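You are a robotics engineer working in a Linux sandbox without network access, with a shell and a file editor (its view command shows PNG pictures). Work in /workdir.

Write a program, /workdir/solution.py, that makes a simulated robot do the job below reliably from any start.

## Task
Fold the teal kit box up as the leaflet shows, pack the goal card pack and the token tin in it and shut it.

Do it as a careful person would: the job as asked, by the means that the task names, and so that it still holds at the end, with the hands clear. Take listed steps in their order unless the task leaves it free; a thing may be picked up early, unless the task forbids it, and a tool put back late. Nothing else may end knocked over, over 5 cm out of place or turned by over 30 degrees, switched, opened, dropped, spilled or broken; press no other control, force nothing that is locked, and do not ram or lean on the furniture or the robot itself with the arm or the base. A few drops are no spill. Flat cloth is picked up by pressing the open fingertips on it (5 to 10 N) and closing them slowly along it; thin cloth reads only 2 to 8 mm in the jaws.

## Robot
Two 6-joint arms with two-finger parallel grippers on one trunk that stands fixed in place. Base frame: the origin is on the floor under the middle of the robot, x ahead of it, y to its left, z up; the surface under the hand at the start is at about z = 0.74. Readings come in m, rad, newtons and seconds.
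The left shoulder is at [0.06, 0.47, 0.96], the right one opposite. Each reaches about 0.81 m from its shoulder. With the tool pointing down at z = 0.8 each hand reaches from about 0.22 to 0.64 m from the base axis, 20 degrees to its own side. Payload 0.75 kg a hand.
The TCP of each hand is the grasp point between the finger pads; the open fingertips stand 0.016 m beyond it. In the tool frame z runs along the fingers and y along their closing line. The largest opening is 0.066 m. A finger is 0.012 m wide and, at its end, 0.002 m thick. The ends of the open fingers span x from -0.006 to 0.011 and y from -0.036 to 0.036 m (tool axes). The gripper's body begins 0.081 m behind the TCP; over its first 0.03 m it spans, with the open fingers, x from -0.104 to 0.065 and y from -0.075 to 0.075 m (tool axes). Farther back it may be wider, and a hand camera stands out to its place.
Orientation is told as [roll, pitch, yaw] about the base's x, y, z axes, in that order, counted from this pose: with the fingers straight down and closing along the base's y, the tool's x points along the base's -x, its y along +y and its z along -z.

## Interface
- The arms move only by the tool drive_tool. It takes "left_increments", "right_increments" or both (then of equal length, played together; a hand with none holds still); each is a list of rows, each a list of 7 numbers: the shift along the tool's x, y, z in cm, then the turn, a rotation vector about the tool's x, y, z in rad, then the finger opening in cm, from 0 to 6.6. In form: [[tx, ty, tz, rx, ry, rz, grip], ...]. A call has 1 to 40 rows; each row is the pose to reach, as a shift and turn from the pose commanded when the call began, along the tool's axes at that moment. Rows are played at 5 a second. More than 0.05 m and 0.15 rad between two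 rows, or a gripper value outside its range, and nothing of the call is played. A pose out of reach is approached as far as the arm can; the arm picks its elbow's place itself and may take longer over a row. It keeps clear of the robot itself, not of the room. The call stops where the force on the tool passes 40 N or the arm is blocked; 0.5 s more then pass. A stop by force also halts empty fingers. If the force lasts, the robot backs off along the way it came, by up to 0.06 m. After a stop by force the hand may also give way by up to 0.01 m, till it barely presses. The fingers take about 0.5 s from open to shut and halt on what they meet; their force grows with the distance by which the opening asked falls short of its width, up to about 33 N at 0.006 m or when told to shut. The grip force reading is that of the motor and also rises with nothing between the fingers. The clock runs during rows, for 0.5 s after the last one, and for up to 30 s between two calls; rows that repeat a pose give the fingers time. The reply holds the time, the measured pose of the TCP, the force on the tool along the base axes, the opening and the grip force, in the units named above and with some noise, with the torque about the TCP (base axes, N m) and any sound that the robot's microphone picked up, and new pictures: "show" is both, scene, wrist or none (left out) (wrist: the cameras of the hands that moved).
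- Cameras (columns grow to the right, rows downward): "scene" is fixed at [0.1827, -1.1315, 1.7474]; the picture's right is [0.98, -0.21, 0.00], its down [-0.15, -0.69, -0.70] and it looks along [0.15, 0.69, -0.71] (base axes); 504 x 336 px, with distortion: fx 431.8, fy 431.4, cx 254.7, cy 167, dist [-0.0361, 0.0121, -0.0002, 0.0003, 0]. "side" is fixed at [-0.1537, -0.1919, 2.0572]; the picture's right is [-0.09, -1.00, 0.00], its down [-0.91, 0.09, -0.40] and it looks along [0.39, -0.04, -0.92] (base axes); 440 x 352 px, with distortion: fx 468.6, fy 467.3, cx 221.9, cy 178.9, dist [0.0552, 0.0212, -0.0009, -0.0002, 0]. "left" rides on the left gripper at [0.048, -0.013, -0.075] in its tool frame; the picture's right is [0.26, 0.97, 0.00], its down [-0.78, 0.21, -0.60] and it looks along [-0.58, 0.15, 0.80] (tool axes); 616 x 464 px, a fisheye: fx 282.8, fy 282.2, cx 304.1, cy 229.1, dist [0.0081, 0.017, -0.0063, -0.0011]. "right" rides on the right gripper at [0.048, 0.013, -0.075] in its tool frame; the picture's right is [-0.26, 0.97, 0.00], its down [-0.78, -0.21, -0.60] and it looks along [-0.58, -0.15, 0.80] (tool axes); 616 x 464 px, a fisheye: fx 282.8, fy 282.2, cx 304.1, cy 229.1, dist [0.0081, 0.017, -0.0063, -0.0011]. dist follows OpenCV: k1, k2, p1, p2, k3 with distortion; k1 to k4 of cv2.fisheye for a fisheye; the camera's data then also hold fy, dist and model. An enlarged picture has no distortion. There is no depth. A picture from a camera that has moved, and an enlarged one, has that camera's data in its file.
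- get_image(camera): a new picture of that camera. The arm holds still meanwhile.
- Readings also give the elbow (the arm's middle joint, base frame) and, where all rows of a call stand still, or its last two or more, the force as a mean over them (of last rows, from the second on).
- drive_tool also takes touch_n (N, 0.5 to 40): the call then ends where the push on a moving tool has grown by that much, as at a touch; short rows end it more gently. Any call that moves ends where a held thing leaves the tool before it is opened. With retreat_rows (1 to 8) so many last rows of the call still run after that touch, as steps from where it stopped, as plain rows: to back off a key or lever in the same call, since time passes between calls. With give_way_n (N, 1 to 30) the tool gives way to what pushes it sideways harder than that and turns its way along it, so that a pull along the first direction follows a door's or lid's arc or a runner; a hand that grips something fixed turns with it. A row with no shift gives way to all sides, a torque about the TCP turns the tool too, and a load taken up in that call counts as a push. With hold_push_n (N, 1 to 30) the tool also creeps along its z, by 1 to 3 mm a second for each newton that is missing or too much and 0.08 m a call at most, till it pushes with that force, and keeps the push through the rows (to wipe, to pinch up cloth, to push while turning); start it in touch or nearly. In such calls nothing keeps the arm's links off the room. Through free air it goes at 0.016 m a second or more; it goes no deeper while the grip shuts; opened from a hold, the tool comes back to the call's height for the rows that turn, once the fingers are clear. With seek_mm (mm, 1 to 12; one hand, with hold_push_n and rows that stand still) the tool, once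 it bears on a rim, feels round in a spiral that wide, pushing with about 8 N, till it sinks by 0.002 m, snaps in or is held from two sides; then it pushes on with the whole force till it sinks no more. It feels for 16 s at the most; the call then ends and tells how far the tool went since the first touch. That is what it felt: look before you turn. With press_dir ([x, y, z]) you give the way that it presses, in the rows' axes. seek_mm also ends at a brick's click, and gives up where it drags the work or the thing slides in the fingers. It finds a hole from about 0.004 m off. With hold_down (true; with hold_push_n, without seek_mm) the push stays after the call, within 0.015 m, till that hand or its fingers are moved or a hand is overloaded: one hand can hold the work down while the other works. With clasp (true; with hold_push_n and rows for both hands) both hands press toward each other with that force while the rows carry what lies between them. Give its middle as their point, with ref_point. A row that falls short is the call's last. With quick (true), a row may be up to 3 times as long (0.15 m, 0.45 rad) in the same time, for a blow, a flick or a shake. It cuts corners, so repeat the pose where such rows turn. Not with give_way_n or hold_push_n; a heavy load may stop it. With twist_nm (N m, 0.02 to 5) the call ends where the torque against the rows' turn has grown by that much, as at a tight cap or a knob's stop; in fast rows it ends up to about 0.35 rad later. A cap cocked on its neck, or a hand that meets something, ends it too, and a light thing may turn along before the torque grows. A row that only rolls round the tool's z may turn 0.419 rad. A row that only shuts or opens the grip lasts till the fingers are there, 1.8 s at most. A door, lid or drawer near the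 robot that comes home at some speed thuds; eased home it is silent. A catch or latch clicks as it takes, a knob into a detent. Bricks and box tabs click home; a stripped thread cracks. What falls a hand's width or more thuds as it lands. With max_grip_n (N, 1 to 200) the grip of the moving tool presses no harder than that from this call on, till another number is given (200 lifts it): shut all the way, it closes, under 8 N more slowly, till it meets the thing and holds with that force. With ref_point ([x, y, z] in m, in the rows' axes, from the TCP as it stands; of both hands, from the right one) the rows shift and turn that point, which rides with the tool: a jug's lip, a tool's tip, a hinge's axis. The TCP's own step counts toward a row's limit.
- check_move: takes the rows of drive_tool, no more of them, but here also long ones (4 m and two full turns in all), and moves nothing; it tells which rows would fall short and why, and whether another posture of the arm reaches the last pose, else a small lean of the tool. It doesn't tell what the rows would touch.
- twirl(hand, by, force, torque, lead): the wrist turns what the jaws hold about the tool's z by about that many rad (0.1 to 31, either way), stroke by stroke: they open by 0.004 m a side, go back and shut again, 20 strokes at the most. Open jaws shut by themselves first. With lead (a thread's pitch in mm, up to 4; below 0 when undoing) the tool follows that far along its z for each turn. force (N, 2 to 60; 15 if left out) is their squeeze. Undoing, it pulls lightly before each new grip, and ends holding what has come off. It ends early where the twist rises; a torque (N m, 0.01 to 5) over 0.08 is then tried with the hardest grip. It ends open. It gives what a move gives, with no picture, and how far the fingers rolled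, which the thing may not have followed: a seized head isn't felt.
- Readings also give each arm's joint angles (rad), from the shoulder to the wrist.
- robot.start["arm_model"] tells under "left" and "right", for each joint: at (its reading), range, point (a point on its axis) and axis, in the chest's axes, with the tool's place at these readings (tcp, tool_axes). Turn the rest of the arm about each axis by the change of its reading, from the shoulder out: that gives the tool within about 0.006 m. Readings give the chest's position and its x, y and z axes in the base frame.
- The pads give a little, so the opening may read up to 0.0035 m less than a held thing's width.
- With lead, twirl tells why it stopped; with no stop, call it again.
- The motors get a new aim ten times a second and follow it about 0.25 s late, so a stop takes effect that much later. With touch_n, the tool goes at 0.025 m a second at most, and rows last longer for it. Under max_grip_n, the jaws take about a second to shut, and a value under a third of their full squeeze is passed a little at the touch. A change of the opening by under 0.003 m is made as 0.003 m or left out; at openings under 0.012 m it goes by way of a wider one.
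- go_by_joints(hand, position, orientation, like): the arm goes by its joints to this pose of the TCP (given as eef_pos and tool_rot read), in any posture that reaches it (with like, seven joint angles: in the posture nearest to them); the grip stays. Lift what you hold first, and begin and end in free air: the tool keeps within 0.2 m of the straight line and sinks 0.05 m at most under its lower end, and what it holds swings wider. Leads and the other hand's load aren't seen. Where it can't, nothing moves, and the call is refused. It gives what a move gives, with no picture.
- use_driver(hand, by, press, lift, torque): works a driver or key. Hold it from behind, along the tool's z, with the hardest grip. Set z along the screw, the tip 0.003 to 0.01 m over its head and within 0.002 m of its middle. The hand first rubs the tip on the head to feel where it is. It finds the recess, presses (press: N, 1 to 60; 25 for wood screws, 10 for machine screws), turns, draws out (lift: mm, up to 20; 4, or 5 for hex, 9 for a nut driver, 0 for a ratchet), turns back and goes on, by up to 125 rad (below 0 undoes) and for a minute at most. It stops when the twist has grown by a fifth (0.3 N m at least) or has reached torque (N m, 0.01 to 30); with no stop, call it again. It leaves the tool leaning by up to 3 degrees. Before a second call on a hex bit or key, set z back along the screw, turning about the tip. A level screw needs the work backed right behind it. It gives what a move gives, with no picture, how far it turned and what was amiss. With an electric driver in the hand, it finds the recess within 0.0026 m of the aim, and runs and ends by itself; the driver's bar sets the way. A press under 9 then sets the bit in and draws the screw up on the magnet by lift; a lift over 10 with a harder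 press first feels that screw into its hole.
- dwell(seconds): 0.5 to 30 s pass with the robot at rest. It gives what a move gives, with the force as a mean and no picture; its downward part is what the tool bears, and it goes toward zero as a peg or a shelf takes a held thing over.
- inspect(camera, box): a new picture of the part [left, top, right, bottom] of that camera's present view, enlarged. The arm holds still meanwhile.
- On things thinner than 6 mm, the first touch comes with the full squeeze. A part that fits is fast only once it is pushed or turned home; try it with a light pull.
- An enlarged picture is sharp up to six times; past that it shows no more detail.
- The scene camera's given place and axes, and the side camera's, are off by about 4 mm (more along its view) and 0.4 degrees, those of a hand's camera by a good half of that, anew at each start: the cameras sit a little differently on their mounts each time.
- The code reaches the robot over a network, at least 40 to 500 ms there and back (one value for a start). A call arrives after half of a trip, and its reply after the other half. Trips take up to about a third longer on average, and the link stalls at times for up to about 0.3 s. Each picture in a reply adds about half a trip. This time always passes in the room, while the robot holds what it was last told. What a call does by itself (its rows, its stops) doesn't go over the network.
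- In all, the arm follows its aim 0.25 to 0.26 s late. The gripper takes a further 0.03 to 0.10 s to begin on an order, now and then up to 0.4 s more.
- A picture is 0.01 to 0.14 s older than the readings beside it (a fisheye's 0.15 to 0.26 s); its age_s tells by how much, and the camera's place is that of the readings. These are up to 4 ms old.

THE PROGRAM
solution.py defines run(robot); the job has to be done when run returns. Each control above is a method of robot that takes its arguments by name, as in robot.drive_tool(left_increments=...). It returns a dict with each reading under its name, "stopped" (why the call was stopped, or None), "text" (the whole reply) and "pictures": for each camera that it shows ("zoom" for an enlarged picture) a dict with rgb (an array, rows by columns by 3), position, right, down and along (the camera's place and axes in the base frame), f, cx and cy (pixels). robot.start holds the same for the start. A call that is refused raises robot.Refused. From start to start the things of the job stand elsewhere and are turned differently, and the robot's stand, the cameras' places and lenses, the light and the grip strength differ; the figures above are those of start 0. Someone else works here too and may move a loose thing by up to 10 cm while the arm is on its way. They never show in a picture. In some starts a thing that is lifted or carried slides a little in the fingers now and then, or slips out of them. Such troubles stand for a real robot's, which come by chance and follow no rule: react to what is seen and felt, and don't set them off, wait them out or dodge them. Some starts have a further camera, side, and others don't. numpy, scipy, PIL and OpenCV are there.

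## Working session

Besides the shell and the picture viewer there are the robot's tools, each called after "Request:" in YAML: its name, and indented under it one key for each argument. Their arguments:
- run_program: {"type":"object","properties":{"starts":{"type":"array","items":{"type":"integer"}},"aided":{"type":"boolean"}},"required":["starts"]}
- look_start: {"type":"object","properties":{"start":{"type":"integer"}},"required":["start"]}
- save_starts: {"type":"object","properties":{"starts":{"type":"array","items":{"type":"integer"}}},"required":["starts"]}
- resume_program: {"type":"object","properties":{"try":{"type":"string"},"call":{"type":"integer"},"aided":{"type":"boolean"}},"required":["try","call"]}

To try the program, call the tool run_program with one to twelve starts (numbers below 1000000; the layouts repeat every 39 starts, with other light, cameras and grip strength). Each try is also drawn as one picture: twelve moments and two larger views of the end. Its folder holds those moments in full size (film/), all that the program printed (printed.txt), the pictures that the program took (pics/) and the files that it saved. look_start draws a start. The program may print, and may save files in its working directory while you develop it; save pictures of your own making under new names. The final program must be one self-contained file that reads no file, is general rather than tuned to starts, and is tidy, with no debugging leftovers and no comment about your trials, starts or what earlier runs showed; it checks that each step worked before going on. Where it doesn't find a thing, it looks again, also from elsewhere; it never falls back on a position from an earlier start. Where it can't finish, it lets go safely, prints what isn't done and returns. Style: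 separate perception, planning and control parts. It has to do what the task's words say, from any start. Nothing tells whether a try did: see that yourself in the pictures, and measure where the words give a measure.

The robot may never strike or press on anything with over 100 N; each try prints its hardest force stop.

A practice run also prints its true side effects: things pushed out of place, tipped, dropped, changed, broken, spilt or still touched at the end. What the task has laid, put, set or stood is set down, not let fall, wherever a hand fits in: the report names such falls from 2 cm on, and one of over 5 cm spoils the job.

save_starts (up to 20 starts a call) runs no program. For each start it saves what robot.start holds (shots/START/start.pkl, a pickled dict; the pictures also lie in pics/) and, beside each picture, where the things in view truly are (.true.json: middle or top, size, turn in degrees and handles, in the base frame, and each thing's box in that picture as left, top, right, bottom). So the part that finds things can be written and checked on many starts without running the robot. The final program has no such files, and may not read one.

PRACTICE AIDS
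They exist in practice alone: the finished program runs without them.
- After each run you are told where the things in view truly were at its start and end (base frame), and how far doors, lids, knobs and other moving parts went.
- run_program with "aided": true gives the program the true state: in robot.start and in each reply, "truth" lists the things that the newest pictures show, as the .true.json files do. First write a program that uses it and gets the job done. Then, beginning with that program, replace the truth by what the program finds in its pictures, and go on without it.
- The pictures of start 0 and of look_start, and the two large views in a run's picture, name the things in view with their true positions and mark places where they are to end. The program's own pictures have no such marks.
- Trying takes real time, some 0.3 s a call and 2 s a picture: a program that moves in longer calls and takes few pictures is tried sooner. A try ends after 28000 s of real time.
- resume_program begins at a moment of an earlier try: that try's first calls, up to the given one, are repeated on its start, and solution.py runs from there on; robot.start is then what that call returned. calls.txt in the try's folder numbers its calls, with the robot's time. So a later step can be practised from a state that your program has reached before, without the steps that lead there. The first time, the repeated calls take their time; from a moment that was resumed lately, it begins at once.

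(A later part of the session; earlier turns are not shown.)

Request:
run_program:
  starts: [48,87,55,47,49,53]
  aided: false

```text
start 48: the program ran to its end; ended at 1394 s after 497 calls; force stops 1, the hardest at 40 N; side effects: none; picture: runs/101_start48/film.png
truly, at the start (base frame, m): teal kit box middle [0.279, 0.116, 0.741], turned 17.0 degrees; goal card pack middle [0.518, 0.02, 0.749], turned -123.0 degrees; teal kit box inside top [0.278, 0.118, 0.743], turned 17.0 degrees; token tin middle [0.437, 0.2, 0.749], turned -169.0 degrees; teal kit box inner wall middle [0.319, -0.02, 0.741], turned to -0.0 degrees (shut 90.0, open 0.0); teal kit box wall top middle [0.312, 0.003, 0.741], turned to -0.0 degrees (shut 90.0, open 0.0); teal kit box front wall middle [0.305, 0.027, 0.741], turned to -0.0 degrees (shut 90.0, open 0.0); teal kit box right front ear middle [0.407, 0.055, 0.741], turned to -0.0 degrees (shut 90.0, open 0.0); teal kit box left front ear middle [0.205, -0.005, 0.741], turned to -0.0 degrees (shut 90.0, open 0.0); teal kit box right side middle [0.38, 0.146, 0.741], turned to 0.0 degrees (shut 90.0, open 0.0); teal kit box right lid wing middle [0.318, 0.32, 0.741], turned to 0.0 degrees (shut 90.0, open 0.0); teal kit box right back ear middle [0.353, 0.235, 0.741], turned to 0.0 degrees (shut 90.0, open 0.0); teal kit box left side middle [0.177, 0.086, 0.741], turned to 0.0 degrees (shut 90.0, open 0.0); teal kit box back wall middle [0.252, 0.206, 0.741], turned to -0.0 degrees (shut 90.0, open 0.0); teal kit box lid middle [0.227, 0.29, 0.741], turned to -0.0 degrees (shut 90.0, open 0.0); teal kit box lid flap middle [0.203, 0.37, 0.741], turned to -0.0 degrees (shut 90.0, open 0.0)
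truly, at the end (base frame, m): teal kit box middle [0.309, 0.012, 0.741], turned 8.0 degrees; goal card pack middle [0.334, 0.01, 0.752], turned -172.0 degrees; teal kit box inside top [0.309, 0.014, 0.743], turned 8.0 degrees; token tin middle [0.27, 0.011, 0.752], turned -163.0 degrees; teal kit box wall top middle [0.319, -0.055, 0.785], turned to 80.9 degrees (shut 90.0, open 0.0); teal kit box front wall middle [0.319, -0.059, 0.763], turned to 89.4 degrees (shut 90.0, open 0.0); teal kit box inner wall middle [0.318, -0.052, 0.764], turned to 98.1 degrees (shut 90.0, open 0.0); teal kit box lid flap middle [0.318, -0.047, 0.762], turned to 84.4 degrees (shut 90.0, open 0.0); teal kit box right back ear middle [0.359, 0.089, 0.763], turned to 89.3 degrees (shut 90.0, open 0.0); teal kit box lid middle [0.308, 0.019, 0.782], turned to 95.1 degrees (shut 90.0, open 0.0); teal kit box back wall middle [0.299, 0.084, 0.763], turned to 87.2 degrees (shut 90.0, open 0.0); teal kit box right lid wing middle [0.388, 0.029, 0.765], turned to 87.8 degrees (shut 90.0, open 0.0); teal kit box right side middle [0.393, 0.024, 0.763], turned to 89.6 degrees (shut 90.0, open 0.0); teal kit box left back ear middle [0.24, 0.072, 0.763], turned to 89.3 degrees (shut 90.0, open 0.0); teal kit box left lid wing middle [0.231, 0.006, 0.765], turned to 92.6 degrees (shut 90.0, open 0.0); teal kit box left side middle [0.226, 0.001, 0.763], turned to 89.6 degrees (shut 90.0, open 0.0)
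truly, parts that move: teal kit box inner wall turns from 90 (shut) to 0 (open) degrees: -0 at the start, -0 to 127 on the way, 98.1 at the end; teal kit box wall top turns from 90 (shut) to 0 (open) degrees: -0 at the start, -0.1 to 81.1 on the way, 80.9 at the end; teal kit box front wall turns from 90 (shut) to 0 (open) degrees: -0 at the start, -3 to 91.6 on the way, 89.4 at the end; teal kit box right front ear turns from 90 (shut) to 0 (open) degrees: -0 at the start, -20.8 to 148.2 on the way, 89.5 at the end; teal kit box left front ear turns from 90 (shut) to 0 (open) degrees: -0 at the start, -16.9 to 150 on the way, 89.5 at the end; teal kit box right side turns from 90 (shut) to 0 (open) degrees: 0 at the start, 0 to 144.9 on the way, 89.6 at the end; teal kit box right lid wing turns from 90 (shut) to 0 (open) degrees: 0 at the start, 0 to 170 on the way, 87.8 at the end; teal kit box right back ear turns from 90 (shut) to 0 (open) degrees: 0 at the start, -24.3 to 159.2 on the way, 89.3 at the end
Trying again: stopped in row 2 (left hand): the force on the tool passed its limit at 40 N (the readings are from after the stop); the commanded pose is now the measured one
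Trying again: the goal card pack may have moved
The box is folded, packed and shut.

start 87: the program ran to its end; ended at 1488 s after 502 calls; force stops 1, the hardest at 40 N; side effects: none; picture: runs/101_start87/film.png
truly, at the start (base frame, m): teal kit box middle [0.279, 0.116, 0.741], turned 17.0 degrees; goal card pack middle [0.518, 0.02, 0.749], turned -123.0 degrees; teal kit box inside top [0.278, 0.118, 0.743], turned 17.0 degrees; token tin middle [0.437, 0.2, 0.749], turned -169.0 degrees; teal kit box inner wall middle [0.319, -0.02, 0.741], turned to -0.0 degrees (shut 90.0, open 0.0); teal kit box wall top middle [0.312, 0.003, 0.741], turned to -0.0 degrees (shut 90.0, open 0.0); teal kit box front wall middle [0.305, 0.027, 0.741], turned to -0.0 degrees (shut 90.0, open 0.0); teal kit box right front ear middle [0.407, 0.055, 0.741], turned to -0.0 degrees (shut 90.0, open 0.0); teal kit box left front ear middle [0.205, -0.005, 0.741], turned to -0.0 degrees (shut 90.0, open 0.0); teal kit box right side middle [0.38, 0.146, 0.741], turned to 0.0 degrees (shut 90.0, open 0.0); teal kit box left side middle [0.177, 0.086, 0.741], turned to 0.0 degrees (shut 90.0, open 0.0); teal kit box right lid wing middle [0.318, 0.32, 0.741], turned to 0.0 degrees (shut 90.0, open 0.0); teal kit box back wall middle [0.252, 0.206, 0.741], turned to -0.0 degrees (shut 90.0, open 0.0); teal kit box right back ear middle [0.353, 0.235, 0.741], turned to 0.0 degrees (shut 90.0, open 0.0); teal kit box left back ear middle [0.151, 0.175, 0.741], turned to 0.0 degrees (shut 90.0, open 0.0); teal kit box lid middle [0.227, 0.29, 0.741], turned to -0.0 degrees (shut 90.0, open 0.0)
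truly, at the end (base frame, m): teal kit box middle [0.31, 0.012, 0.741], turned 9.0 degrees; goal card pack middle [0.338, 0.016, 0.752], turned 10.0 degrees; teal kit box inside top [0.31, 0.014, 0.743], turned 9.0 degrees; token tin middle [0.273, 0.008, 0.752], turned -161.0 degrees; teal kit box wall top middle [0.321, -0.055, 0.785], turned to 79.4 degrees (shut 90.0, open 0.0); teal kit box front wall middle [0.321, -0.059, 0.763], turned to 89.4 degrees (shut 90.0, open 0.0); teal kit box inner wall middle [0.32, -0.052, 0.765], turned to 99.5 degrees (shut 90.0, open 0.0); teal kit box lid flap middle [0.319, -0.047, 0.763], turned to 84.8 degrees (shut 90.0, open 0.0); teal kit box right back ear middle [0.358, 0.089, 0.763], turned to 89.3 degrees (shut 90.0, open 0.0); teal kit box lid middle [0.309, 0.019, 0.782], turned to 94.8 degrees (shut 90.0, open 0.0); teal kit box back wall middle [0.298, 0.084, 0.763], turned to 87.2 degrees (shut 90.0, open 0.0); teal kit box right lid wing middle [0.387, 0.03, 0.766], turned to 91.8 degrees (shut 90.0, open 0.0); teal kit box right side middle [0.393, 0.026, 0.763], turned to 89.6 degrees (shut 90.0, open 0.0); teal kit box left back ear middle [0.24, 0.071, 0.763], turned to 89.3 degrees (shut 90.0, open 0.0); teal kit box left lid wing middle [0.231, 0.005, 0.766], turned to 92.7 degrees (shut 90.0, open 0.0); teal kit box left side middle [0.227, -0.001, 0.763], turned to 89.6 degrees (shut 90.0, open 0.0)
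truly, parts that move: teal kit box inner wall turns from 90 (shut) to 0 (open) degrees: -0 at the start, -0 to 129.2 on the way, 99.5 at the end; teal kit box wall top turns from 90 (shut) to 0 (open) degrees: -0 at the start, -0.7 to 79.7 on the way, 79.4 at the end; teal kit box front wall turns from 90 (shut) to 0 (open) degrees: -0 at the start, -2.6 to 91.5 on the way, 89.4 at the end; teal kit box right front ear turns from 90 (shut) to 0 (open) degrees: -0 at the start, -21.3 to 153.8 on the way, 89.5 at the end; teal kit box left front ear turns from 90 (shut) to 0 (open) degrees: -0 at the start, -15.2 to 144.6 on the way, 89.5 at the end; teal kit box right side turns from 90 (shut) to 0 (open) degrees: 0 at the start, 0 to 144.7 on the way, 89.6 at the end; teal kit box left side turns from 90 (shut) to 0 (open) degrees: 0 at the start, 0 to 143.6 on the way, 89.6 at the end; teal kit box right lid wing turns from 90 (shut) to 0 (open) degrees: 0 at the start, 0 to 172 on the way, 91.8 at the end
Trying again: the box isn't held down
Trying again: stopped in row 3 (left hand): the force on the tool passed its limit at 40 N (the readings are from after the stop); the commanded pose is now the measured one
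The box is folded, packed and shut.

start 55: the program ran to its end; ended at 1328 s after 451 calls; force stops 0; side effects: none; picture: runs/101_start55/film.png
truly, at the start (base frame, m): teal kit box middle [0.263, -0.002, 0.741], turned 32.0 degrees; goal card pack middle [0.485, 0.02, 0.749], turned -40.0 degrees; teal kit box inside top [0.263, -0.001, 0.743], turned 32.0 degrees; token tin middle [0.48, 0.189, 0.749], turned 50.0 degrees; teal kit box right back ear middle [0.303, 0.133, 0.741], turned to 0.0 degrees (shut 90.0, open 0.0); teal kit box right lid wing middle [0.246, 0.205, 0.741], turned to 0.0 degrees (shut 90.0, open 0.0); teal kit box right side middle [0.353, 0.055, 0.741], turned to 0.0 degrees (shut 90.0, open 0.0); teal kit box back wall middle [0.213, 0.077, 0.741], turned to -0.0 degrees (shut 90.0, open 0.0); teal kit box lid middle [0.166, 0.151, 0.741], turned to -0.0 degrees (shut 90.0, open 0.0); teal kit box front wall middle [0.313, -0.081, 0.741], turned to -0.0 degrees (shut 90.0, open 0.0); teal kit box wall top middle [0.327, -0.102, 0.741], turned to -0.0 degrees (shut 90.0, open 0.0); teal kit box inner wall middle [0.34, -0.122, 0.741], turned to 0.0 degrees (shut 90.0, open 0.0); teal kit box left front ear middle [0.225, -0.139, 0.741], turned to -0.0 degrees (shut 90.0, open 0.0); teal kit box left side middle [0.174, -0.059, 0.741], turned to 0.0 degrees (shut 90.0, open 0.0); teal kit box lid flap middle [0.122, 0.222, 0.741], turned to 0.0 degrees (shut 90.0, open 0.0); teal kit box right front ear middle [0.404, -0.026, 0.741], turned to -0.0 degrees (shut 90.0, open 0.0)
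truly, at the end (base frame, m): teal kit box middle [0.304, 0.028, 0.741], turned 6.0 degrees; goal card pack middle [0.33, 0.029, 0.752], turned 6.0 degrees; teal kit box inside top [0.303, 0.03, 0.743], turned 6.0 degrees; token tin middle [0.268, 0.021, 0.752], turned 86.0 degrees; teal kit box wall top middle [0.311, -0.04, 0.785], turned to 79.7 degrees (shut 90.0, open 0.0); teal kit box front wall middle [0.311, -0.043, 0.763], turned to 89.4 degrees (shut 90.0, open 0.0); teal kit box inner wall middle [0.31, -0.036, 0.765], turned to 99.2 degrees (shut 90.0, open 0.0); teal kit box right front ear middle [0.368, -0.034, 0.763], turned to 89.5 degrees (shut 90.0, open 0.0); teal kit box lid flap middle [0.31, -0.032, 0.761], turned to 84.3 degrees (shut 90.0, open 0.0); teal kit box right back ear middle [0.356, 0.103, 0.763], turned to 89.4 degrees (shut 90.0, open 0.0); teal kit box lid middle [0.303, 0.035, 0.781], turned to 95.3 degrees (shut 90.0, open 0.0); teal kit box back wall middle [0.296, 0.1, 0.763], turned to 87.3 degrees (shut 90.0, open 0.0); teal kit box left front ear middle [0.254, -0.046, 0.763], turned to 89.5 degrees (shut 90.0, open 0.0); teal kit box right lid wing middle [0.382, 0.042, 0.765], turned to 89.2 degrees (shut 90.0, open 0.0); teal kit box right side middle [0.387, 0.037, 0.763], turned to 89.6 degrees (shut 90.0, open 0.0); teal kit box left back ear middle [0.237, 0.09, 0.763], turned to 89.6 degrees (shut 90.0, open 0.0)
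truly, parts that move: teal kit box right back ear turns from 90 (shut) to 0 (open) degrees: 0 at the start, -26.6 to 160.2 on the way, 89.4 at the end; teal kit box right lid wing turns from 90 (shut) to 0 (open) degrees: 0 at the start, 0 to 172 on the way, 89.2 at the end; teal kit box right side turns from 90 (shut) to 0 (open) degrees: 0 at the start, 0 to 145.7 on the way, 89.6 at the end; teal kit box back wall turns from 90 (shut) to 0 (open) degrees: -0 at the start, -1.6 to 90.6 on the way, 87.3 at the end; teal kit box lid turns from 90 (shut) to 0 (open) degrees: -0 at the start, -0 to 95.3 on the way, 95.3 at the end; teal kit box front wall turns from 90 (shut) to 0 (open) degrees: -0 at the start, -2.8 to 91.7 on the way, 89.4 at the end; teal kit box wall top turns from 90 (shut) to 0 (open) degrees: -0 at the start, -0.2 to 79.9 on the way, 79.7 at the end; teal kit box inner wall turns from 90 (shut) to 0 (open) degrees: 0 at the start, 0 to 126.2 on the way, 99.2 at the end
Trying again: the fingers haven't got the goal card pack alone
The box is folded, packed and shut.

start 47: the program ran to its end; ended at 1629 s after 503 calls; force stops 1, the hardest at 40 N; side effects: none; picture: runs/101_start47/film.png
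truly, at the start (base frame, m): teal kit box middle [0.263, -0.008, 0.741], turned 6.0 degrees; goal card pack middle [0.476, -0.055, 0.749], turned 15.0 degrees; teal kit box inside top [0.263, -0.007, 0.743], turned 6.0 degrees; token tin middle [0.463, 0.113, 0.749], turned 23.0 degrees; teal kit box right lid wing middle [0.34, 0.184, 0.741], turned to 0.0 degrees (shut 90.0, open 0.0); teal kit box right back ear middle [0.359, 0.094, 0.741], turned to 0.0 degrees (shut 90.0, open 0.0); teal kit box lid middle [0.245, 0.172, 0.741], turned to 0.0 degrees (shut 90.0, open 0.0); teal kit box back wall middle [0.254, 0.084, 0.741], turned to -0.0 degrees (shut 90.0, open 0.0); teal kit box right front ear middle [0.378, -0.093, 0.741], turned to -0.0 degrees (shut 90.0, open 0.0); teal kit box inner wall middle [0.278, -0.15, 0.741], turned to 0.0 degrees (shut 90.0, open 0.0); teal kit box right side middle [0.368, 0.002, 0.741], turned to 0.0 degrees (shut 90.0, open 0.0); teal kit box wall top middle [0.275, -0.126, 0.741], turned to -0.0 degrees (shut 90.0, open 0.0); teal kit box lid flap middle [0.236, 0.255, 0.741], turned to 0.0 degrees (shut 90.0, open 0.0); teal kit box front wall middle [0.273, -0.101, 0.741], turned to -0.0 degrees (shut 90.0, open 0.0); teal kit box left lid wing middle [0.149, 0.165, 0.741], turned to 0.0 degrees (shut 90.0, open 0.0); teal kit box left back ear middle [0.149, 0.073, 0.741], turned to 0.0 degrees (shut 90.0, open 0.0)
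truly, at the end (base frame, m): teal kit box middle [0.305, 0.01, 0.741], turned 8.0 degrees; goal card pack middle [0.331, 0.01, 0.752], turned 7.0 degrees; teal kit box inside top [0.304, 0.012, 0.743], turned 8.0 degrees; token tin middle [0.267, 0.007, 0.752], turned 62.0 degrees; teal kit box wall top middle [0.314, -0.058, 0.785], turned to 79.4 degrees (shut 90.0, open 0.0); teal kit box front wall middle [0.315, -0.061, 0.763], turned to 89.4 degrees (shut 90.0, open 0.0); teal kit box inner wall middle [0.314, -0.054, 0.765], turned to 99.5 degrees (shut 90.0, open 0.0); teal kit box right front ear middle [0.371, -0.05, 0.763], turned to 89.5 degrees (shut 90.0, open 0.0); teal kit box lid flap middle [0.313, -0.049, 0.761], turned to 84.1 degrees (shut 90.0, open 0.0); teal kit box right back ear middle [0.354, 0.086, 0.763], turned to 89.5 degrees (shut 90.0, open 0.0); teal kit box back wall middle [0.294, 0.082, 0.763], turned to 87.3 degrees (shut 90.0, open 0.0); teal kit box lid middle [0.304, 0.017, 0.781], turned to 95.5 degrees (shut 90.0, open 0.0); teal kit box left front ear middle [0.258, -0.066, 0.763], turned to 89.5 degrees (shut 90.0, open 0.0); teal kit box right lid wing middle [0.381, 0.026, 0.765], turned to 95.9 degrees (shut 90.0, open 0.0); teal kit box right side middle [0.388, 0.022, 0.763], turned to 89.7 degrees (shut 90.0, open 0.0); teal kit box left back ear middle [0.236, 0.069, 0.763], turned to 89.5 degrees (shut 90.0, open 0.0)
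truly, parts that move: teal kit box right lid wing turns from 90 (shut) to 0 (open) degrees: 0 at the start, 0 to 172 on the way, 95.9 at the end; teal kit box right back ear turns from 90 (shut) to 0 (open) degrees: 0 at the start, -26.2 to 160.6 on the way, 89.5 at the end; teal kit box lid turns from 90 (shut) to 0 (open) degrees: 0 at the start, 0 to 95.5 on the way, 95.5 at the end; teal kit box back wall turns from 90 (shut) to 0 (open) degrees: -0 at the start, -2.4 to 90.6 on the way, 87.3 at the end; teal kit box right front ear turns from 90 (shut) to 0 (open) degrees: -0 at the start, -20.9 to 150.6 on the way, 89.5 at the end; teal kit box inner wall turns from 90 (shut) to 0 (open) degrees: 0 at the start, 0 to 128.6 on the way, 99.5 at the end; teal kit box right side turns from 90 (shut) to 0 (open) degrees: 0 at the start, 0 to 145.4 on the way, 89.7 at the end; teal kit box wall top turns from 90 (shut) to 0 (open) degrees: -0 at the start, -0.2 to 79.6 on the way, 79.4 at the end
Trying again: stopped in row 7 (left hand): the force on the tool passed its limit at 40 N (the readings are from after the stop); the commanded pose is now the measured one
Trying again: the goal card pack may have moved
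The box is folded, packed and shut.

start 49: the program ran to its end; ended at 1432 s after 451 calls; force stops 0; side effects: none; picture: runs/101_start49/film.png
truly, at the start (base frame, m): teal kit box middle [0.309, 0.082, 0.741], turned 16.0 degrees; goal card pack middle [0.504, -0.024, 0.749], turned -100.0 degrees; teal kit box inside top [0.308, 0.084, 0.743], turned 16.0 degrees; token tin middle [0.524, 0.087, 0.749], turned 121.0 degrees; teal kit box inner wall middle [0.349, -0.055, 0.741], turned to -0.0 degrees (shut 90.0, open 0.0); teal kit box wall top middle [0.342, -0.031, 0.741], turned to -0.0 degrees (shut 90.0, open 0.0); teal kit box front wall middle [0.335, -0.008, 0.741], turned to -0.0 degrees (shut 90.0, open 0.0); teal kit box left front ear middle [0.234, -0.039, 0.741], turned to -0.0 degrees (shut 90.0, open 0.0); teal kit box right lid wing middle [0.348, 0.285, 0.741], turned to 0.0 degrees (shut 90.0, open 0.0); teal kit box right front ear middle [0.437, 0.02, 0.741], turned to -0.0 degrees (shut 90.0, open 0.0); teal kit box right back ear middle [0.384, 0.201, 0.741], turned to 0.0 degrees (shut 90.0, open 0.0); teal kit box lid middle [0.257, 0.256, 0.741], turned to -0.0 degrees (shut 90.0, open 0.0); teal kit box left side middle [0.207, 0.052, 0.741], turned to 0.0 degrees (shut 90.0, open 0.0); teal kit box lid flap middle [0.234, 0.336, 0.741], turned to -0.0 degrees (shut 90.0, open 0.0); teal kit box back wall middle [0.282, 0.171, 0.741], turned to -0.0 degrees (shut 90.0, open 0.0); teal kit box right side middle [0.41, 0.112, 0.741], turned to 0.0 degrees (shut 90.0, open 0.0)
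truly, at the end (base frame, m): teal kit box middle [0.308, 0.008, 0.741], turned 9.0 degrees; goal card pack middle [0.333, 0.009, 0.752], turned 9.0 degrees; teal kit box inside top [0.308, 0.009, 0.743], turned 9.0 degrees; token tin middle [0.27, 0.002, 0.752], turned 39.0 degrees; teal kit box wall top middle [0.319, -0.06, 0.785], turned to 80.8 degrees (shut 90.0, open 0.0); teal kit box front wall middle [0.319, -0.063, 0.763], turned to 89.4 degrees (shut 90.0, open 0.0); teal kit box inner wall middle [0.318, -0.056, 0.764], turned to 98.1 degrees (shut 90.0, open 0.0); teal kit box lid flap middle [0.317, -0.052, 0.765], turned to 85.6 degrees (shut 90.0, open 0.0); teal kit box right front ear middle [0.375, -0.051, 0.763], turned to 89.5 degrees (shut 90.0, open 0.0); teal kit box right back ear middle [0.357, 0.085, 0.763], turned to 89.3 degrees (shut 90.0, open 0.0); teal kit box lid middle [0.307, 0.015, 0.783], turned to 94.0 degrees (shut 90.0, open 0.0); teal kit box left front ear middle [0.262, -0.069, 0.763], turned to 89.5 degrees (shut 90.0, open 0.0); teal kit box back wall middle [0.297, 0.079, 0.763], turned to 87.2 degrees (shut 90.0, open 0.0); teal kit box right lid wing middle [0.384, 0.024, 0.767], turned to 96.0 degrees (shut 90.0, open 0.0); teal kit box right side middle [0.391, 0.021, 0.763], turned to 89.6 degrees (shut 90.0, open 0.0); teal kit box left back ear middle [0.239, 0.066, 0.763], turned to 89.3 degrees (shut 90.0, open 0.0)
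truly, parts that move: teal kit box inner wall turns from 90 (shut) to 0 (open) degrees: -0 at the start, -0 to 129.7 on the way, 98.1 at the end; teal kit box wall top turns from 90 (shut) to 0 (open) degrees: -0 at the start, -0.2 to 81.2 on the way, 80.8 at the end; teal kit box front wall turns from 90 (shut) to 0 (open) degrees: -0 at the start, -3 to 92.2 on the way, 89.4 at the end; teal kit box left front ear turns from 90 (shut) to 0 (open) degrees: -0 at the start, -15.9 to 151.1 on the way, 89.5 at the end; teal kit box right lid wing turns from 90 (shut) to 0 (open) degrees: 0 at the start, 0 to 172 on the way, 96 at the end; teal kit box right front ear turns from 90 (shut) to 0 (open) degrees: -0 at the start, -21.3 to 150.3 on the way, 89.5 at the end; teal kit box right back ear turns from 90 (shut) to 0 (open) degrees: 0 at the start, -26.1 to 158.7 on the way, 89.3 at the end; teal kit box lid turns from 90 (shut) to 0 (open) degrees: -0 at the start, -0 to 94.2 on the way, 94 at the end
The box is folded, packed and shut.

start 53: the program ran to its end; ended at 1463 s after 461 calls; force stops 2, the hardest at 40 N; side effects: none; picture: runs/101_start53/film.png
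truly, at the start (base frame, m): teal kit box middle [0.29, -0.021, 0.741], turned -39.0 degrees; goal card pack middle [0.545, 0.061, 0.749], turned -17.0 degrees; teal kit box inside top [0.291, -0.019, 0.743], turned -39.0 degrees; token tin middle [0.529, 0.213, 0.749], turned 48.0 degrees; teal kit box right side middle [0.372, -0.087, 0.741], turned to 0.0 degrees (shut 90.0, open 0.0); teal kit box right front ear middle [0.312, -0.161, 0.741], turned to -0.0 degrees (shut 90.0, open 0.0); teal kit box right back ear middle [0.43, -0.014, 0.741], turned to 0.0 degrees (shut 90.0, open 0.0); teal kit box front wall middle [0.231, -0.094, 0.741], turned to -0.0 degrees (shut 90.0, open 0.0); teal kit box wall top middle [0.216, -0.113, 0.741], turned to -0.0 degrees (shut 90.0, open 0.0); box leaflet middle [0.5, -0.372, 0.873], turned -94.0 degrees; teal kit box inner wall middle [0.2, -0.132, 0.741], turned to 0.0 degrees (shut 90.0, open 0.0); teal kit box left lid wing middle [0.33, 0.183, 0.741], turned to 0.0 degrees (shut 90.0, open 0.0); teal kit box back wall middle [0.348, 0.052, 0.741], turned to -0.0 degrees (shut 90.0, open 0.0); teal kit box lid flap middle [0.455, 0.186, 0.741], turned to 0.0 degrees (shut 90.0, open 0.0); teal kit box lid middle [0.403, 0.121, 0.741], turned to 0.0 degrees (shut 90.0, open 0.0); teal kit box right lid wing middle [0.479, 0.063, 0.741], turned to 0.0 degrees (shut 90.0, open 0.0)
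truly, at the end (base frame, m): teal kit box middle [0.302, 0.035, 0.741], turned -1.0 degrees; goal card pack middle [0.327, 0.036, 0.752], turned -1.0 degrees; teal kit box inside top [0.302, 0.037, 0.743], turned -1.0 degrees; token tin middle [0.261, 0.041, 0.752], turned 135.0 degrees; teal kit box wall top middle [0.3, -0.033, 0.785], turned to 82.8 degrees (shut 90.0, open 0.0); teal kit box right front ear middle [0.357, -0.034, 0.763], turned to 89.5 degrees (shut 90.0, open 0.0); teal kit box front wall middle [0.3, -0.036, 0.763], turned to 89.4 degrees (shut 90.0, open 0.0); teal kit box inner wall middle [0.3, -0.029, 0.764], turned to 96.2 degrees (shut 90.0, open 0.0); teal kit box lid flap middle [0.301, -0.025, 0.762], turned to 84.6 degrees (shut 90.0, open 0.0); teal kit box back wall middle [0.304, 0.108, 0.763], turned to 87.2 degrees (shut 90.0, open 0.0); teal kit box right back ear middle [0.363, 0.102, 0.763], turned to 89.3 degrees (shut 90.0, open 0.0); teal kit box lid middle [0.302, 0.042, 0.782], turned to 94.9 degrees (shut 90.0, open 0.0); teal kit box left front ear middle [0.243, -0.032, 0.763], turned to 89.5 degrees (shut 90.0, open 0.0); teal kit box right lid wing middle [0.381, 0.038, 0.766], turned to 93.8 degrees (shut 90.0, open 0.0); teal kit box right side middle [0.386, 0.033, 0.763], turned to 89.6 degrees (shut 90.0, open 0.0); teal kit box left back ear middle [0.244, 0.105, 0.763], turned to 89.4 degrees (shut 90.0, open 0.0)
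truly, parts that move: teal kit box right side turns from 90 (shut) to 0 (open) degrees: 0 at the start, 0 to 144.1 on the way, 89.6 at the end; teal kit box right front ear turns from 90 (shut) to 0 (open) degrees: -0 at the start, -20.7 to 149.3 on the way, 89.5 at the end; teal kit box right back ear turns from 90 (shut) to 0 (open) degrees: 0 at the start, -22.1 to 161 on the way, 89.3 at the end; teal kit box front wall turns from 90 (shut) to 0 (open) degrees: -0 at the start, -3.2 to 91.9 on the way, 89.4 at the end; teal kit box wall top turns from 90 (shut) to 0 (open) degrees: -0 at the start, -0.1 to 83.8 on the way, 82.8 at the end; teal kit box inner wall turns from 90 (shut) to 0 (open) degrees: 0 at the start, 0 to 129.1 on the way, 96.2 at the end; teal kit box left lid wing turns from 90 (shut) to 0 (open) degrees: 0 at the start, 0 to 172 on the way, 96.4 at the end; teal kit box back wall turns from 90 (shut) to 0 (open) degrees: -0 at the start, -2.4 to 90.6 on the way, 87.2 at the end
Trying again: stopped in row 1 (left hand): the force on the tool passed its limit at 40 N (the readings are from after the stop); the commanded pose is now the measured one
Trying again: stopped in row 1 (left hand): the force on the tool passed its limit at 40 N (the readings are from after the stop); the commanded pose is now the measured one
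The box is folded, packed and shut.
```

```bash
cd /workdir && ls runs/101_start48 && head -5 runs/101_start48/calls.txt | cut -c1-300; for s in 48 87 47 53; do echo == $s; grep -n -i "stop" runs/101_start$s/calls.txt | cut -c1-300; done
```

```text
calls.txt
film
film.png
pics
printed.txt
solution.py
1 0.8 s go_by_joints
2 1.6 s go_by_joints
3 4.4 s drive_tool
4 8.9 s drive_tool
5 12.6 s drive_tool
== 48
== 87
== 47
== 53
```

View /workdir/runs/101_start48/film.png

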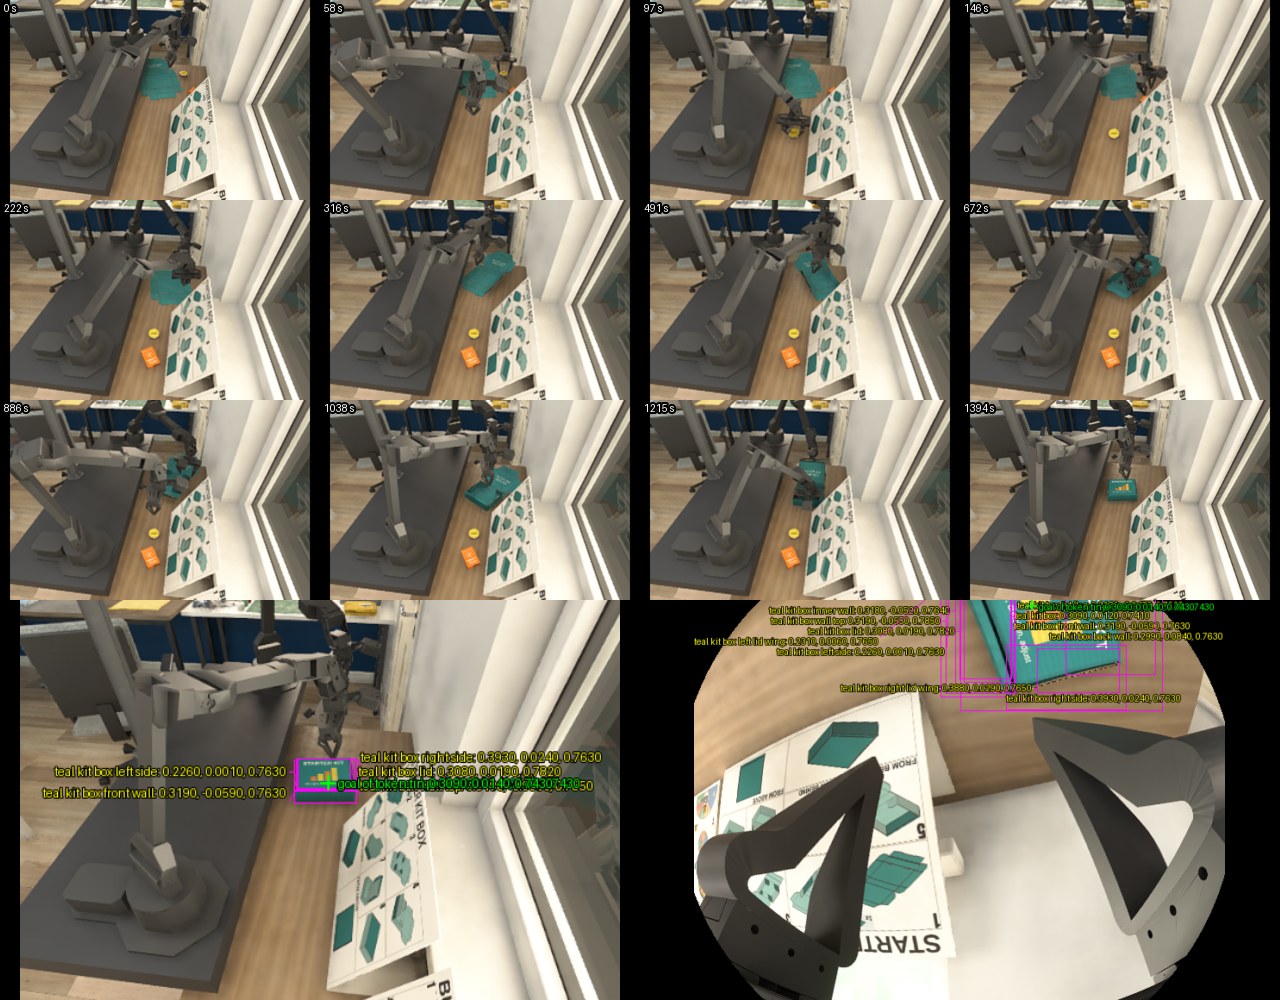

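```bash
cd /workdir && for s in 48 87 47 53 55 49; do echo == $s; grep -n "dwell" runs/101_start$s/calls.txt | cut -c1-100; done; cat tools/debug.py; cat tools/marks.py
```

```text
== 48
109:109 340.3 s dwell
357:357 995.3 s dwell
450:450 1255.8 s dwell
== 87
105:105 340.4 s dwell
161:161 486.2 s dwell
== 47
388:388 1246.8 s dwell
457:457 1470.8 s dwell
== 53
78:78 270.9 s dwell
137:137 437.9 s dwell
== 55
17:17 67.6 s dwell
313:313 904.5 s dwell
== 49
312:312 963.9 s dwell
exec(open('/workdir/tools/lib.py').read())
import copy,traceback,types
OPT=dict(truth_angles=False,stop=99,verbose=(),resume=None,first=None)
SHORT={'front wall':'fw','wall top':'wt','inner wall':'iw','back wall':'bw','lid':'lid','flap':'flap','far side':'Fs','near side':'Ns','far front ear':'Ffe','near front ear':'Nfe','far back ear':'Fbe','near back ear':'Nbe','far wing':'Fw','near wing':'Nw'}
def tname(h): return 'teal kit box '+h.replace('far','right').replace('near','left').replace('wing','lid wing').replace('flap','lid flap')
I=lambda a: ' '.join('%d'%round(x) for x in a)
class Spy:
    def __init__(s,r): s.r=r; s.start=r.start; s.Refused=r.Refused; s.T={}; s.age={}; s.n=0; s.t=r.start['t']; s.note(r.start)
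    def note(s,r):
        s.t=r.get('t',s.t)
        for t in r.get('truth',[]): s.T[t['name']]=t; s.age[t['name']]=s.t
        for l in r.get('text','').split('\n'):
            if 'out of reach' in l: print('   !',s.t,l[:170])
        odd=[k for k in r if not k.startswith(('left','right','chest')) and k not in('stopped','text','t','pictures','truth','heard','arm_model','taken','stops so far','head pan, tilt')]
        if odd and s.n: print('   keys',s.t,[(k[:60],str(r[k])[:60]) for k in odd])
        if r.get('heard'): print('   heard',s.t,str(r['heard'])[:80])
        return r
    def __getattr__(s,k):
        def f(**a): s.n+=1; return s.note(getattr(s.r,k)(**a))
        return f
    def angle(s,h,fresh=3): n=tname(h); return s.T[n]['now'] if n in s.T and s.t-s.age[n]<fresh else None
    def angles(s,hs,fresh=3): return ' '.join('%s=%s'%(SHORT[h],'?' if s.angle(h,fresh) is None else round(s.angle(h,fresh))) for h in hs)
    def box(s): b=s.T.get('teal kit box'); return '(%s z%d t%d)'%(I(place_of(b)),b['centre'][2]*1000-741,b['tilt']) if b else ''
_photograph,_look,_fold,_slide_box,_shift,_survey,_play,_track,_pack=Job.photograph,Job.look,Job.fold,Job.slide_box,Job.shift_thing,Job.survey,Hands.play,track_box,Job.pack
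LOG=[]; PICS=[]
def photograph(s,*ways): P=_photograph(s,*ways); PICS.extend(P); return P
def track_box(views,guess,loose=(),*a,**k):
    R=JOB.hands.robot; true={h:R.angle(h,6) for h in HINGES}
    LOG.append(dict(t=R.t,pics=[(h,dict(p,rgb=cv2.imencode('.png',np.asarray(p['rgb']))[1])) for h,p in PICS[-len(views):]],guess=guess.state.copy(),loose=list(loose),true=true,T=copy.deepcopy(R.T),before=JOB.box.state.copy())); del PICS[:-8]
    b=_track(views,guess,loose,*a,**k)
    bad=['%s=%d/%d'%(SHORT[h],b[h],true[h]) if true[h] is not None else '%s=%d'%(SHORT[h],b[h]) for h in HINGES if h in loose or (true[h] is not None and h not in b.held() and (abs(true[h]-b[h])>7.5 or abs(true[h]-guess[h])>9))]
    print('  %.0f see (%s) moved (%s) true%s'%(R.t,I(b.place),I(b.place-guess.place),R.box()),*bad,'s%d'%(100*teal_share(views,b)))
    if OPT['truth_angles']:
        b=b.folded({h:guess[h] if a is None else a for h,a in true.items()}); b=fit_box(views,b,np.r_[20,20,8,np.full(len(HINGES),.3)],(6,4,3,2)).box
    return b
_check=Job.check_box
def check_box(s,pictures):
    a=overlap(s.views(pictures),s.box)
    if a<.6: print('  overlap %d'%(100*a))
    _check(s,pictures)
Job.check_box=check_box; HOV=[]
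def mark(s,name):
    R=s.hands.robot; st=dict(box=s.box.state.copy(),room=tuple(s.room),things={n:(t.place,t.base) for n,t in s.things.items()},finished=s.finished,
        cal={h:vars(c) for h,c in s.calibrations.items()},arms={h:{k:tuple(v) if k=='command' else v for k,v in vars(a).items() if k!='calibration'} for h,a in s.hands.arms.items()},pose={h:tuple(p) for h,p in s.hands.pose.items()},extra={k:getattr(s,k) for k in getattr(s,'KEEP',())})
    MARKS[round(R.t,2)]=(name,copy.deepcopy(st)); save()
def save(all=False): pickle.dump(MARKS,open('marks.pkl','wb')); all and pickle.dump(HOV,open('hov.pkl','wb')); all and pickle.dump((LOG,{h:vars(c) for h,c in JOB.calibrations.items()}),open('looks.pkl','wb'))
def restore(s,st):
    s.box=Box(st['box']); s.room=Room(*st['room']); s.finished=st['finished']+OPT.get('shift',0); s.planner=Planner(s.room); vars(s).update(st['extra'])
    for n,(p,b) in st['things'].items(): s.things[n]=s.things[n].moved(p,b)
    for h in HANDS: vars(s.calibrations[h]).update(st['cal'][h]); vars(s.hands.arms[h]).update(st['arms'][h]); s.hands.pose[h]=Pose(*st['pose'][h]); a=s.hands.arms[h]; a.command=Pose(*a.command[:2],OPEN,np.zeros(3),TIP)
class Enough(Exception): pass
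def once(job):
    st=STAGES[job.finished]; job.hands.work=job.box; OPT['verbose']=(job.finished,); job.attempt(st.act,job.hands,0); job.look(st.expected(job.box),st.goals)
def staged(f):
    def g(s,stages):
        mark(s,'%d %s'%(s.finished,stages[0].name))
        if s.finished>=OPT['stop']: raise Enough
        print('%d %s'%(s.finished,stages[0].name)); f(s,stages)
    return g
_act=Stage.act
def act(s,hands,more=0):
    if isinstance(hands,Hands): mark(JOB,'%d act'%JOB.finished); print('  act m%d more %d'%(JOB.planner.margin(s,JOB.box.place,JOB.loose_things()),more)); hands.verbose=list(dict.fromkeys(list(s.goals)+OPT.get('watch',[]))) if JOB.finished in OPT['verbose'] else None
    try: return _act(s,hands,more)
    finally: hands.verbose=None
def play(s,paths,**o):
    v=getattr(s,'verbose',None)
    try: _play(s,paths,**o)
    finally:
        R=s.robot; TR.write('%d %.1f %s '%(R.n,R.t,next((f.name for f in traceback.extract_stack()[::-1] if f.name not in('play','move','go','travel','approach','g','<lambda>')),''))+' '.join('%s(%s)e(%s)f(%s)w%d F(%s)g%d'%(h[0],I(s.aim(h)),I(s.tip(h)-s.aim(h)),I(s.pose[h].force@s.work.axes),s.width(h),I(vec(*s.reply[h+'_force'])@s.work.axes),s.reply[h+'_finger_force']) for h in paths)+(' STOP '+s.reply['stopped'][:32] if s.reply.get('stopped') else '')+'\n')
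        if v:
            R=s.robot; [R.get_image(camera=c) for c in OPT.get('camera',RIGHT).split()]; b=R.T.get('teal kit box')
            print('    %.1f'%R.t,*['%s(%s)e(%s)f(%s)w%d'%(h[0],I(s.aim(h)),I(s.tip(h)-s.aim(h)),I(s.pose[h].force@s.work.axes),s.width(h))+OPT.get('forces',0)*(' F(%s)g%d'%(I(vec(*s.reply[h+'_force'])@s.work.axes),s.reply[h+'_finger_force'])) for h in paths],R.angles(v,1.5),R.box())
def slide_box(s,place,*a): print('  slide to (%s)'%I(place)); return _slide_box(s,place,*a)
def loud(f,key):
    def g(hands,*a,**k):
        hands.verbose=OPT.get('watch',['lid']) if key in OPT['verbose'] and isinstance(hands,Hands) else None
        try: return f(hands,*a,**k)
        finally: hands.verbose=None
    return g
slide,transfer,tow=loud(slide,'slide'),loud(transfer,'transfer'),loud(tow,'tow')
def shift_thing(s,x):
    mark(s,'%d shift'%s.finished); print('  %s %s %s p%d (%s)>(%s) m%d'%(x.thing.name,x.hold.hand,'grip' if x.hold.grips else 'press',tilt(x.hold),I(x.thing.place),I(x.place),x.score)); _shift(s,x)
    t=s.things[x.thing.name]; T=s.hands.robot.T.get(t.name); print('   now (%s) own (%s)'%(I(t.place),I(s.box.to_own(t.origin))),'true (%s) z%d'%(I(place_of(T)),T['centre'][2]*1000-749) if T else '')
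def survey(s): _survey(s); print('%.0f room'%s.hands.robot.t,I(s.room),'box',I(s.box.place),s.hands.robot.box(),*['(%s)'%I(t.place) for t in s.things.values()])
Job.photograph,Job.fold,Job.pack,Job.slide_box,Job.shift_thing,Job.survey,Hands.play,Stage.act=photograph,staged(_fold),staged(_pack),slide_box,shift_thing,survey,play,act
def debug(robot,**opt):
    global JOB,MARKS,TR
    TR=open('trace.txt','w',buffering=1)
    OPT.update(opt); sys.stdout=open('out.txt','w',buffering=1); R=Spy(robot); MARKS={}; t0=time.time()
    if R.t>1:
        import glob; here=np.r_[tuple(tool_pose(R.start,h)[0] for h in HANDS)]
        Ms=[pickle.load(open(f,'rb')) for r in OPT['resume'].split() for f in glob.glob('/workdir/runs/%s*/marks.pkl'%r)]
        off=lambda M,t: abs(t-R.t)+length(np.r_[tuple(M[t][1]['pose'][h][0] for h in HANDS)]-here)/200
        M,k=min(((M,t) for M in Ms for t in M),key=lambda p:off(*p)); assert abs(k-R.t)<.6,(k,R.t)
        R.start=dict(R.start,pictures=start(0)['pictures']); JOB=Job(R); restore(JOB,M[k][1]); MARKS={t:v for t,v in M.items() if t<=k}
    else: JOB=Job(R)
    try: (OPT['first'] or Job.work)(JOB); print('DONE')
    except Enough: pass
    except Exception as e: print('EXC',repr(e)[:300],[(f.name,f.lineno) for f in traceback.extract_tb(e.__traceback__)][1:])
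    save(True); print('t %.0f wall %.0f cpu %.0f calls %d'%(R.t,time.time()-t0,time.process_time(),R.n))
import sys,pickle,re,glob
d=sorted(glob.glob('/workdir/runs/*'))[-1] if len(sys.argv)<2 else '/workdir/runs/'+sys.argv[1]
L=[(int(m.group(1)),float(m.group(2))) for m in(re.match(r'\s*(\d+)\D.*?([\d.]+) s',l) for l in open(d+'/calls.txt')) if m]
print(d.split('/')[-1],'; '.join('%s: %d'%(n,min(L[::-1],key=lambda c:abs(c[1]-t))[0]) for t,(n,_) in pickle.load(open(d+'/marks.pkl','rb')).items()))
```

```bash
cd /workdir && cat runs/100_start41/out.txt | cut -c1-260; ls runs/100_start41/pics | grep png | tr '\n' ' ' | cut -c1-1500; cat tools/mont.py
```

```text
  act m25 more 0
    163.3 l(0 140 110)e(1 -1 1)f(0 0 0)w0 F(-5 0 1)g22 r(143 -94 110)e(-1 0 0)f(0 0 0)w66 F(1 0 2)g0 Fs=51 Ffe=9 Fbe=1 fw=0 bw=0 lid=21 (348 36 -23 z1 t0)
    167.6 r(122 -58 8)e(-1 0 -1)f(0 0 0)w66 F(-3 -6 4)g0 Fs=51 Ffe=9 Fbe=1 fw=0 bw=0 lid=21 (348 36 -23 z1 t0)
    172.3 l(-29 24 2)e(-3 -1 -1)f(0 0 -21)w51 F(3 -5 24)g0 Fs=51 Ffe=9 Fbe=1 fw=0 bw=0 lid=21 (349 36 -23 z0 t0)
    174.0 r(113 -58 11)e(0 1 0)f(0 0 0)w66 F(5 6 -7)g0 l(-29 24 2)e(-3 -1 -1)f(0 0 -21)w51 F(3 -5 24)g0 Fs=51 Ffe=9 Fbe=1 fw=0 bw=0 lid=21 (349 36 -23 z0 t0)
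    175.7 r(109 -58 19)e(0 -1 -2)f(0 0 0)w66 F(5 8 -7)g0 l(-29 24 2)e(-3 -1 -1)f(0 0 -21)w51 F(1 -4 25)g0 Fs=53 Ffe=9 Fbe=1 fw=0 bw=0 lid=21 (349 36 -23 z0 t0)
    177.3 r(103 -58 25)e(-1 -2 -3)f(-2 -1 1)w66 F(8 8 -9)g0 l(-29 24 2)e(-3 -1 -1)f(1 0 -21)w51 F(-3 -4 24)g0 Fs=74 Ffe=9 Fbe=1 fw=0 bw=0 lid=21 (348 36 -23 z0 t0)
    179.0 r(95 -58 30)e(-4 2 3)f(-4 -1 0)w59 F(8 6 -5)g0 l(-29 24 2)e(-3 -1 -1)f(3 0 -21)w52 F(-3 -4 25)g1 Fs=101 Ffe=9 Fbe=1 fw=0 bw=0 lid=21 (348 36 -23 z0 t0)
    180.8 r(86 -58 32)e(1 -2 3)f(-5 0 -2)w50 F(11 6 -3)g0 l(-29 24 2)e(-3 0 -1)f(3 0 -20)w52 F(-7 -3 25)g1 Fs=106 Ffe=9 Fbe=1 fw=-1 bw=0 lid=21 (348 36 -24 z1 t0)
    182.4 r(77 -58 31)e(6 -1 2)f(-5 2 -6)w45 F(11 4 -1)g0 l(-29 24 2)e(-3 -1 -1)f(3 -1 -20)w52 F(-4 0 27)g2 Fs=115 Ffe=8 Fbe=1 fw=-2 bw=1 lid=21 (348 36 -24 z1 t1)
    184.1 r(69 -58 28)e(0 -1 2)f(-5 2 -9)w45 F(9 5 3)g0 l(-29 24 2)e(-3 0 -1)f(3 -1 -18)w52 F(-3 0 25)g2 Fs=138 Ffe=-8 Fbe=-8 fw=0 bw=0 lid=22 (348 36 -24 z0 t0)
    185.7 r(66 -58 26)e(2 -1 2)f(-4 2 -12)w45 F(7 4 6)g0 l(-29 24 2)e(-3 0 -1)f(2 -1 -18)w52 F(-2 -1 25)g2 Fs=142 Ffe=-15 Fbe=-15 fw=0 bw=0 lid=22 (348 36 -24 z0 t0)
    187.2 r(63 -58 24)e(5 -1 1)f(-3 2 -14)w44 F(6 1 18)g0 l(-29 24 2)e(-3 0 -1)f(2 -1 -18)w52 F(-3 0 23)g2 Fs=146 Ffe=-23 Fbe=-26 fw=0 bw=0 lid=22 (348 36 -24 z0 t0)
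    188.6 r(61 -58 21)e(7 -1 3)f(-2 2 -14)w43 F(6 -1 20)g0 l(-29 24 2)e(-3 0 -1)f(1 -1 -18)w51 F(-4 1 21)g0 Fs=146 Ffe=-22 Fbe=-27 fw=0 bw=0 lid=22 (348 36 -24 z0 t0)
    189.9 r(61 -58 21)e(7 -2 3)f(-2 2 -14)w43 F(5 -3 23)g0 l(-29 24 2)e(-3 0 -1)f(1 -1 -18)w51 F(0 -2 22)g0 Fs=146 Ffe=-22 Fbe=-28 fw=0 bw=0 lid=22 (348 36 -24 z0 t0)
    193.6 r(98 -58 52)e(-2 1 0)f(0 0 0)w62 F(-4 -7 3)g0 l(-29 24 2)e(-3 0 -1)f(0 0 -18)w51 F(1 -3 22)g0 Fs=85 Ffe=-8 Fbe=-11 fw=0 bw=0 lid=22 (348 36 -24 z0 t0)
    196.7 l(-29 24 92)e(1 -1 1)f(0 0 0)w51 F(0 0 -4)g0 r(125 -58 110)e(-1 0 1)f(0 0 0)w62 F(1 0 -5)g0 Fs=85 Ffe=-8 Fbe=-11 fw=0 bw=0 lid=22 (348 36 -24 z1 t0)
  204 see (348 40 -24) moved (-1 0 0) true(348 36 -24 z1 t0) Fs=85/84 Ffe=11/-8 Fbe=-1/-11 s94
DONE
t 204 wall 80 cpu 6 calls 66
068_left.png 068_right.png 069_left.png 069_right.png 071_right.png 072_left.png 073_scene.png 075_right.png 076_left.png 077_scene.png 079_right.png 080_left.png 081_scene.png 083_right.png 084_left.png 085_scene.png 087_right.png 088_left.png 089_scene.png 091_right.png 092_left.png 093_scene.png 095_right.png 096_left.png 097_scene.png 099_right.png 100_left.png 101_scene.png 103_right.png 104_left.png 105_scene.png 107_right.png 108_left.png 109_scene.png 111_right.png 112_left.png 113_scene.png 115_right.png 116_left.png 117_scene.png 119_right.png 120_left.png 121_scene.png 123_right.png 124_left.png 125_scene.png 127_right.png 128_left.png 129_scene.png 131_right.png 132_left.png 133_scene.png 134_left.png 134_right.png 135_left.png 135_right.png 
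import sys,cv2,numpy as np
def mont(files,cols,scale=1.0,out='view/m.png',labels=None):
    ims=[cv2.imread(f) if isinstance(f,str) else f for f in files]
    ims=[cv2.resize(i,None,fx=scale,fy=scale,interpolation=cv2.INTER_AREA if scale<1 else cv2.INTER_CUBIC) for i in ims]
    h=max(i.shape[0] for i in ims); w=max(i.shape[1] for i in ims)
    rows=(len(ims)+cols-1)//cols
    M=np.zeros((rows*h,cols*w,3),np.uint8)
    for k,i in enumerate(ims):
        r,c=divmod(k,cols); M[r*h:r*h+i.shape[0],c*w:c*w+i.shape[1]]=i
        lab=labels[k] if labels else (files[k].split('/')[-1][:-4] if isinstance(files[k],str) else str(k))
        cv2.putText(M,lab,(c*w+3,r*h+14),0,0.45,(0,0,0),3);cv2.putText(M,lab,(c*w+3,r*h+14),0,0.45,(0,255,255),1)
    cv2.imwrite(out,M)
if __name__=='__main__':
    mont(sys.argv[4:],int(sys.argv[2]),float(sys.argv[3]),sys.argv[1])
```

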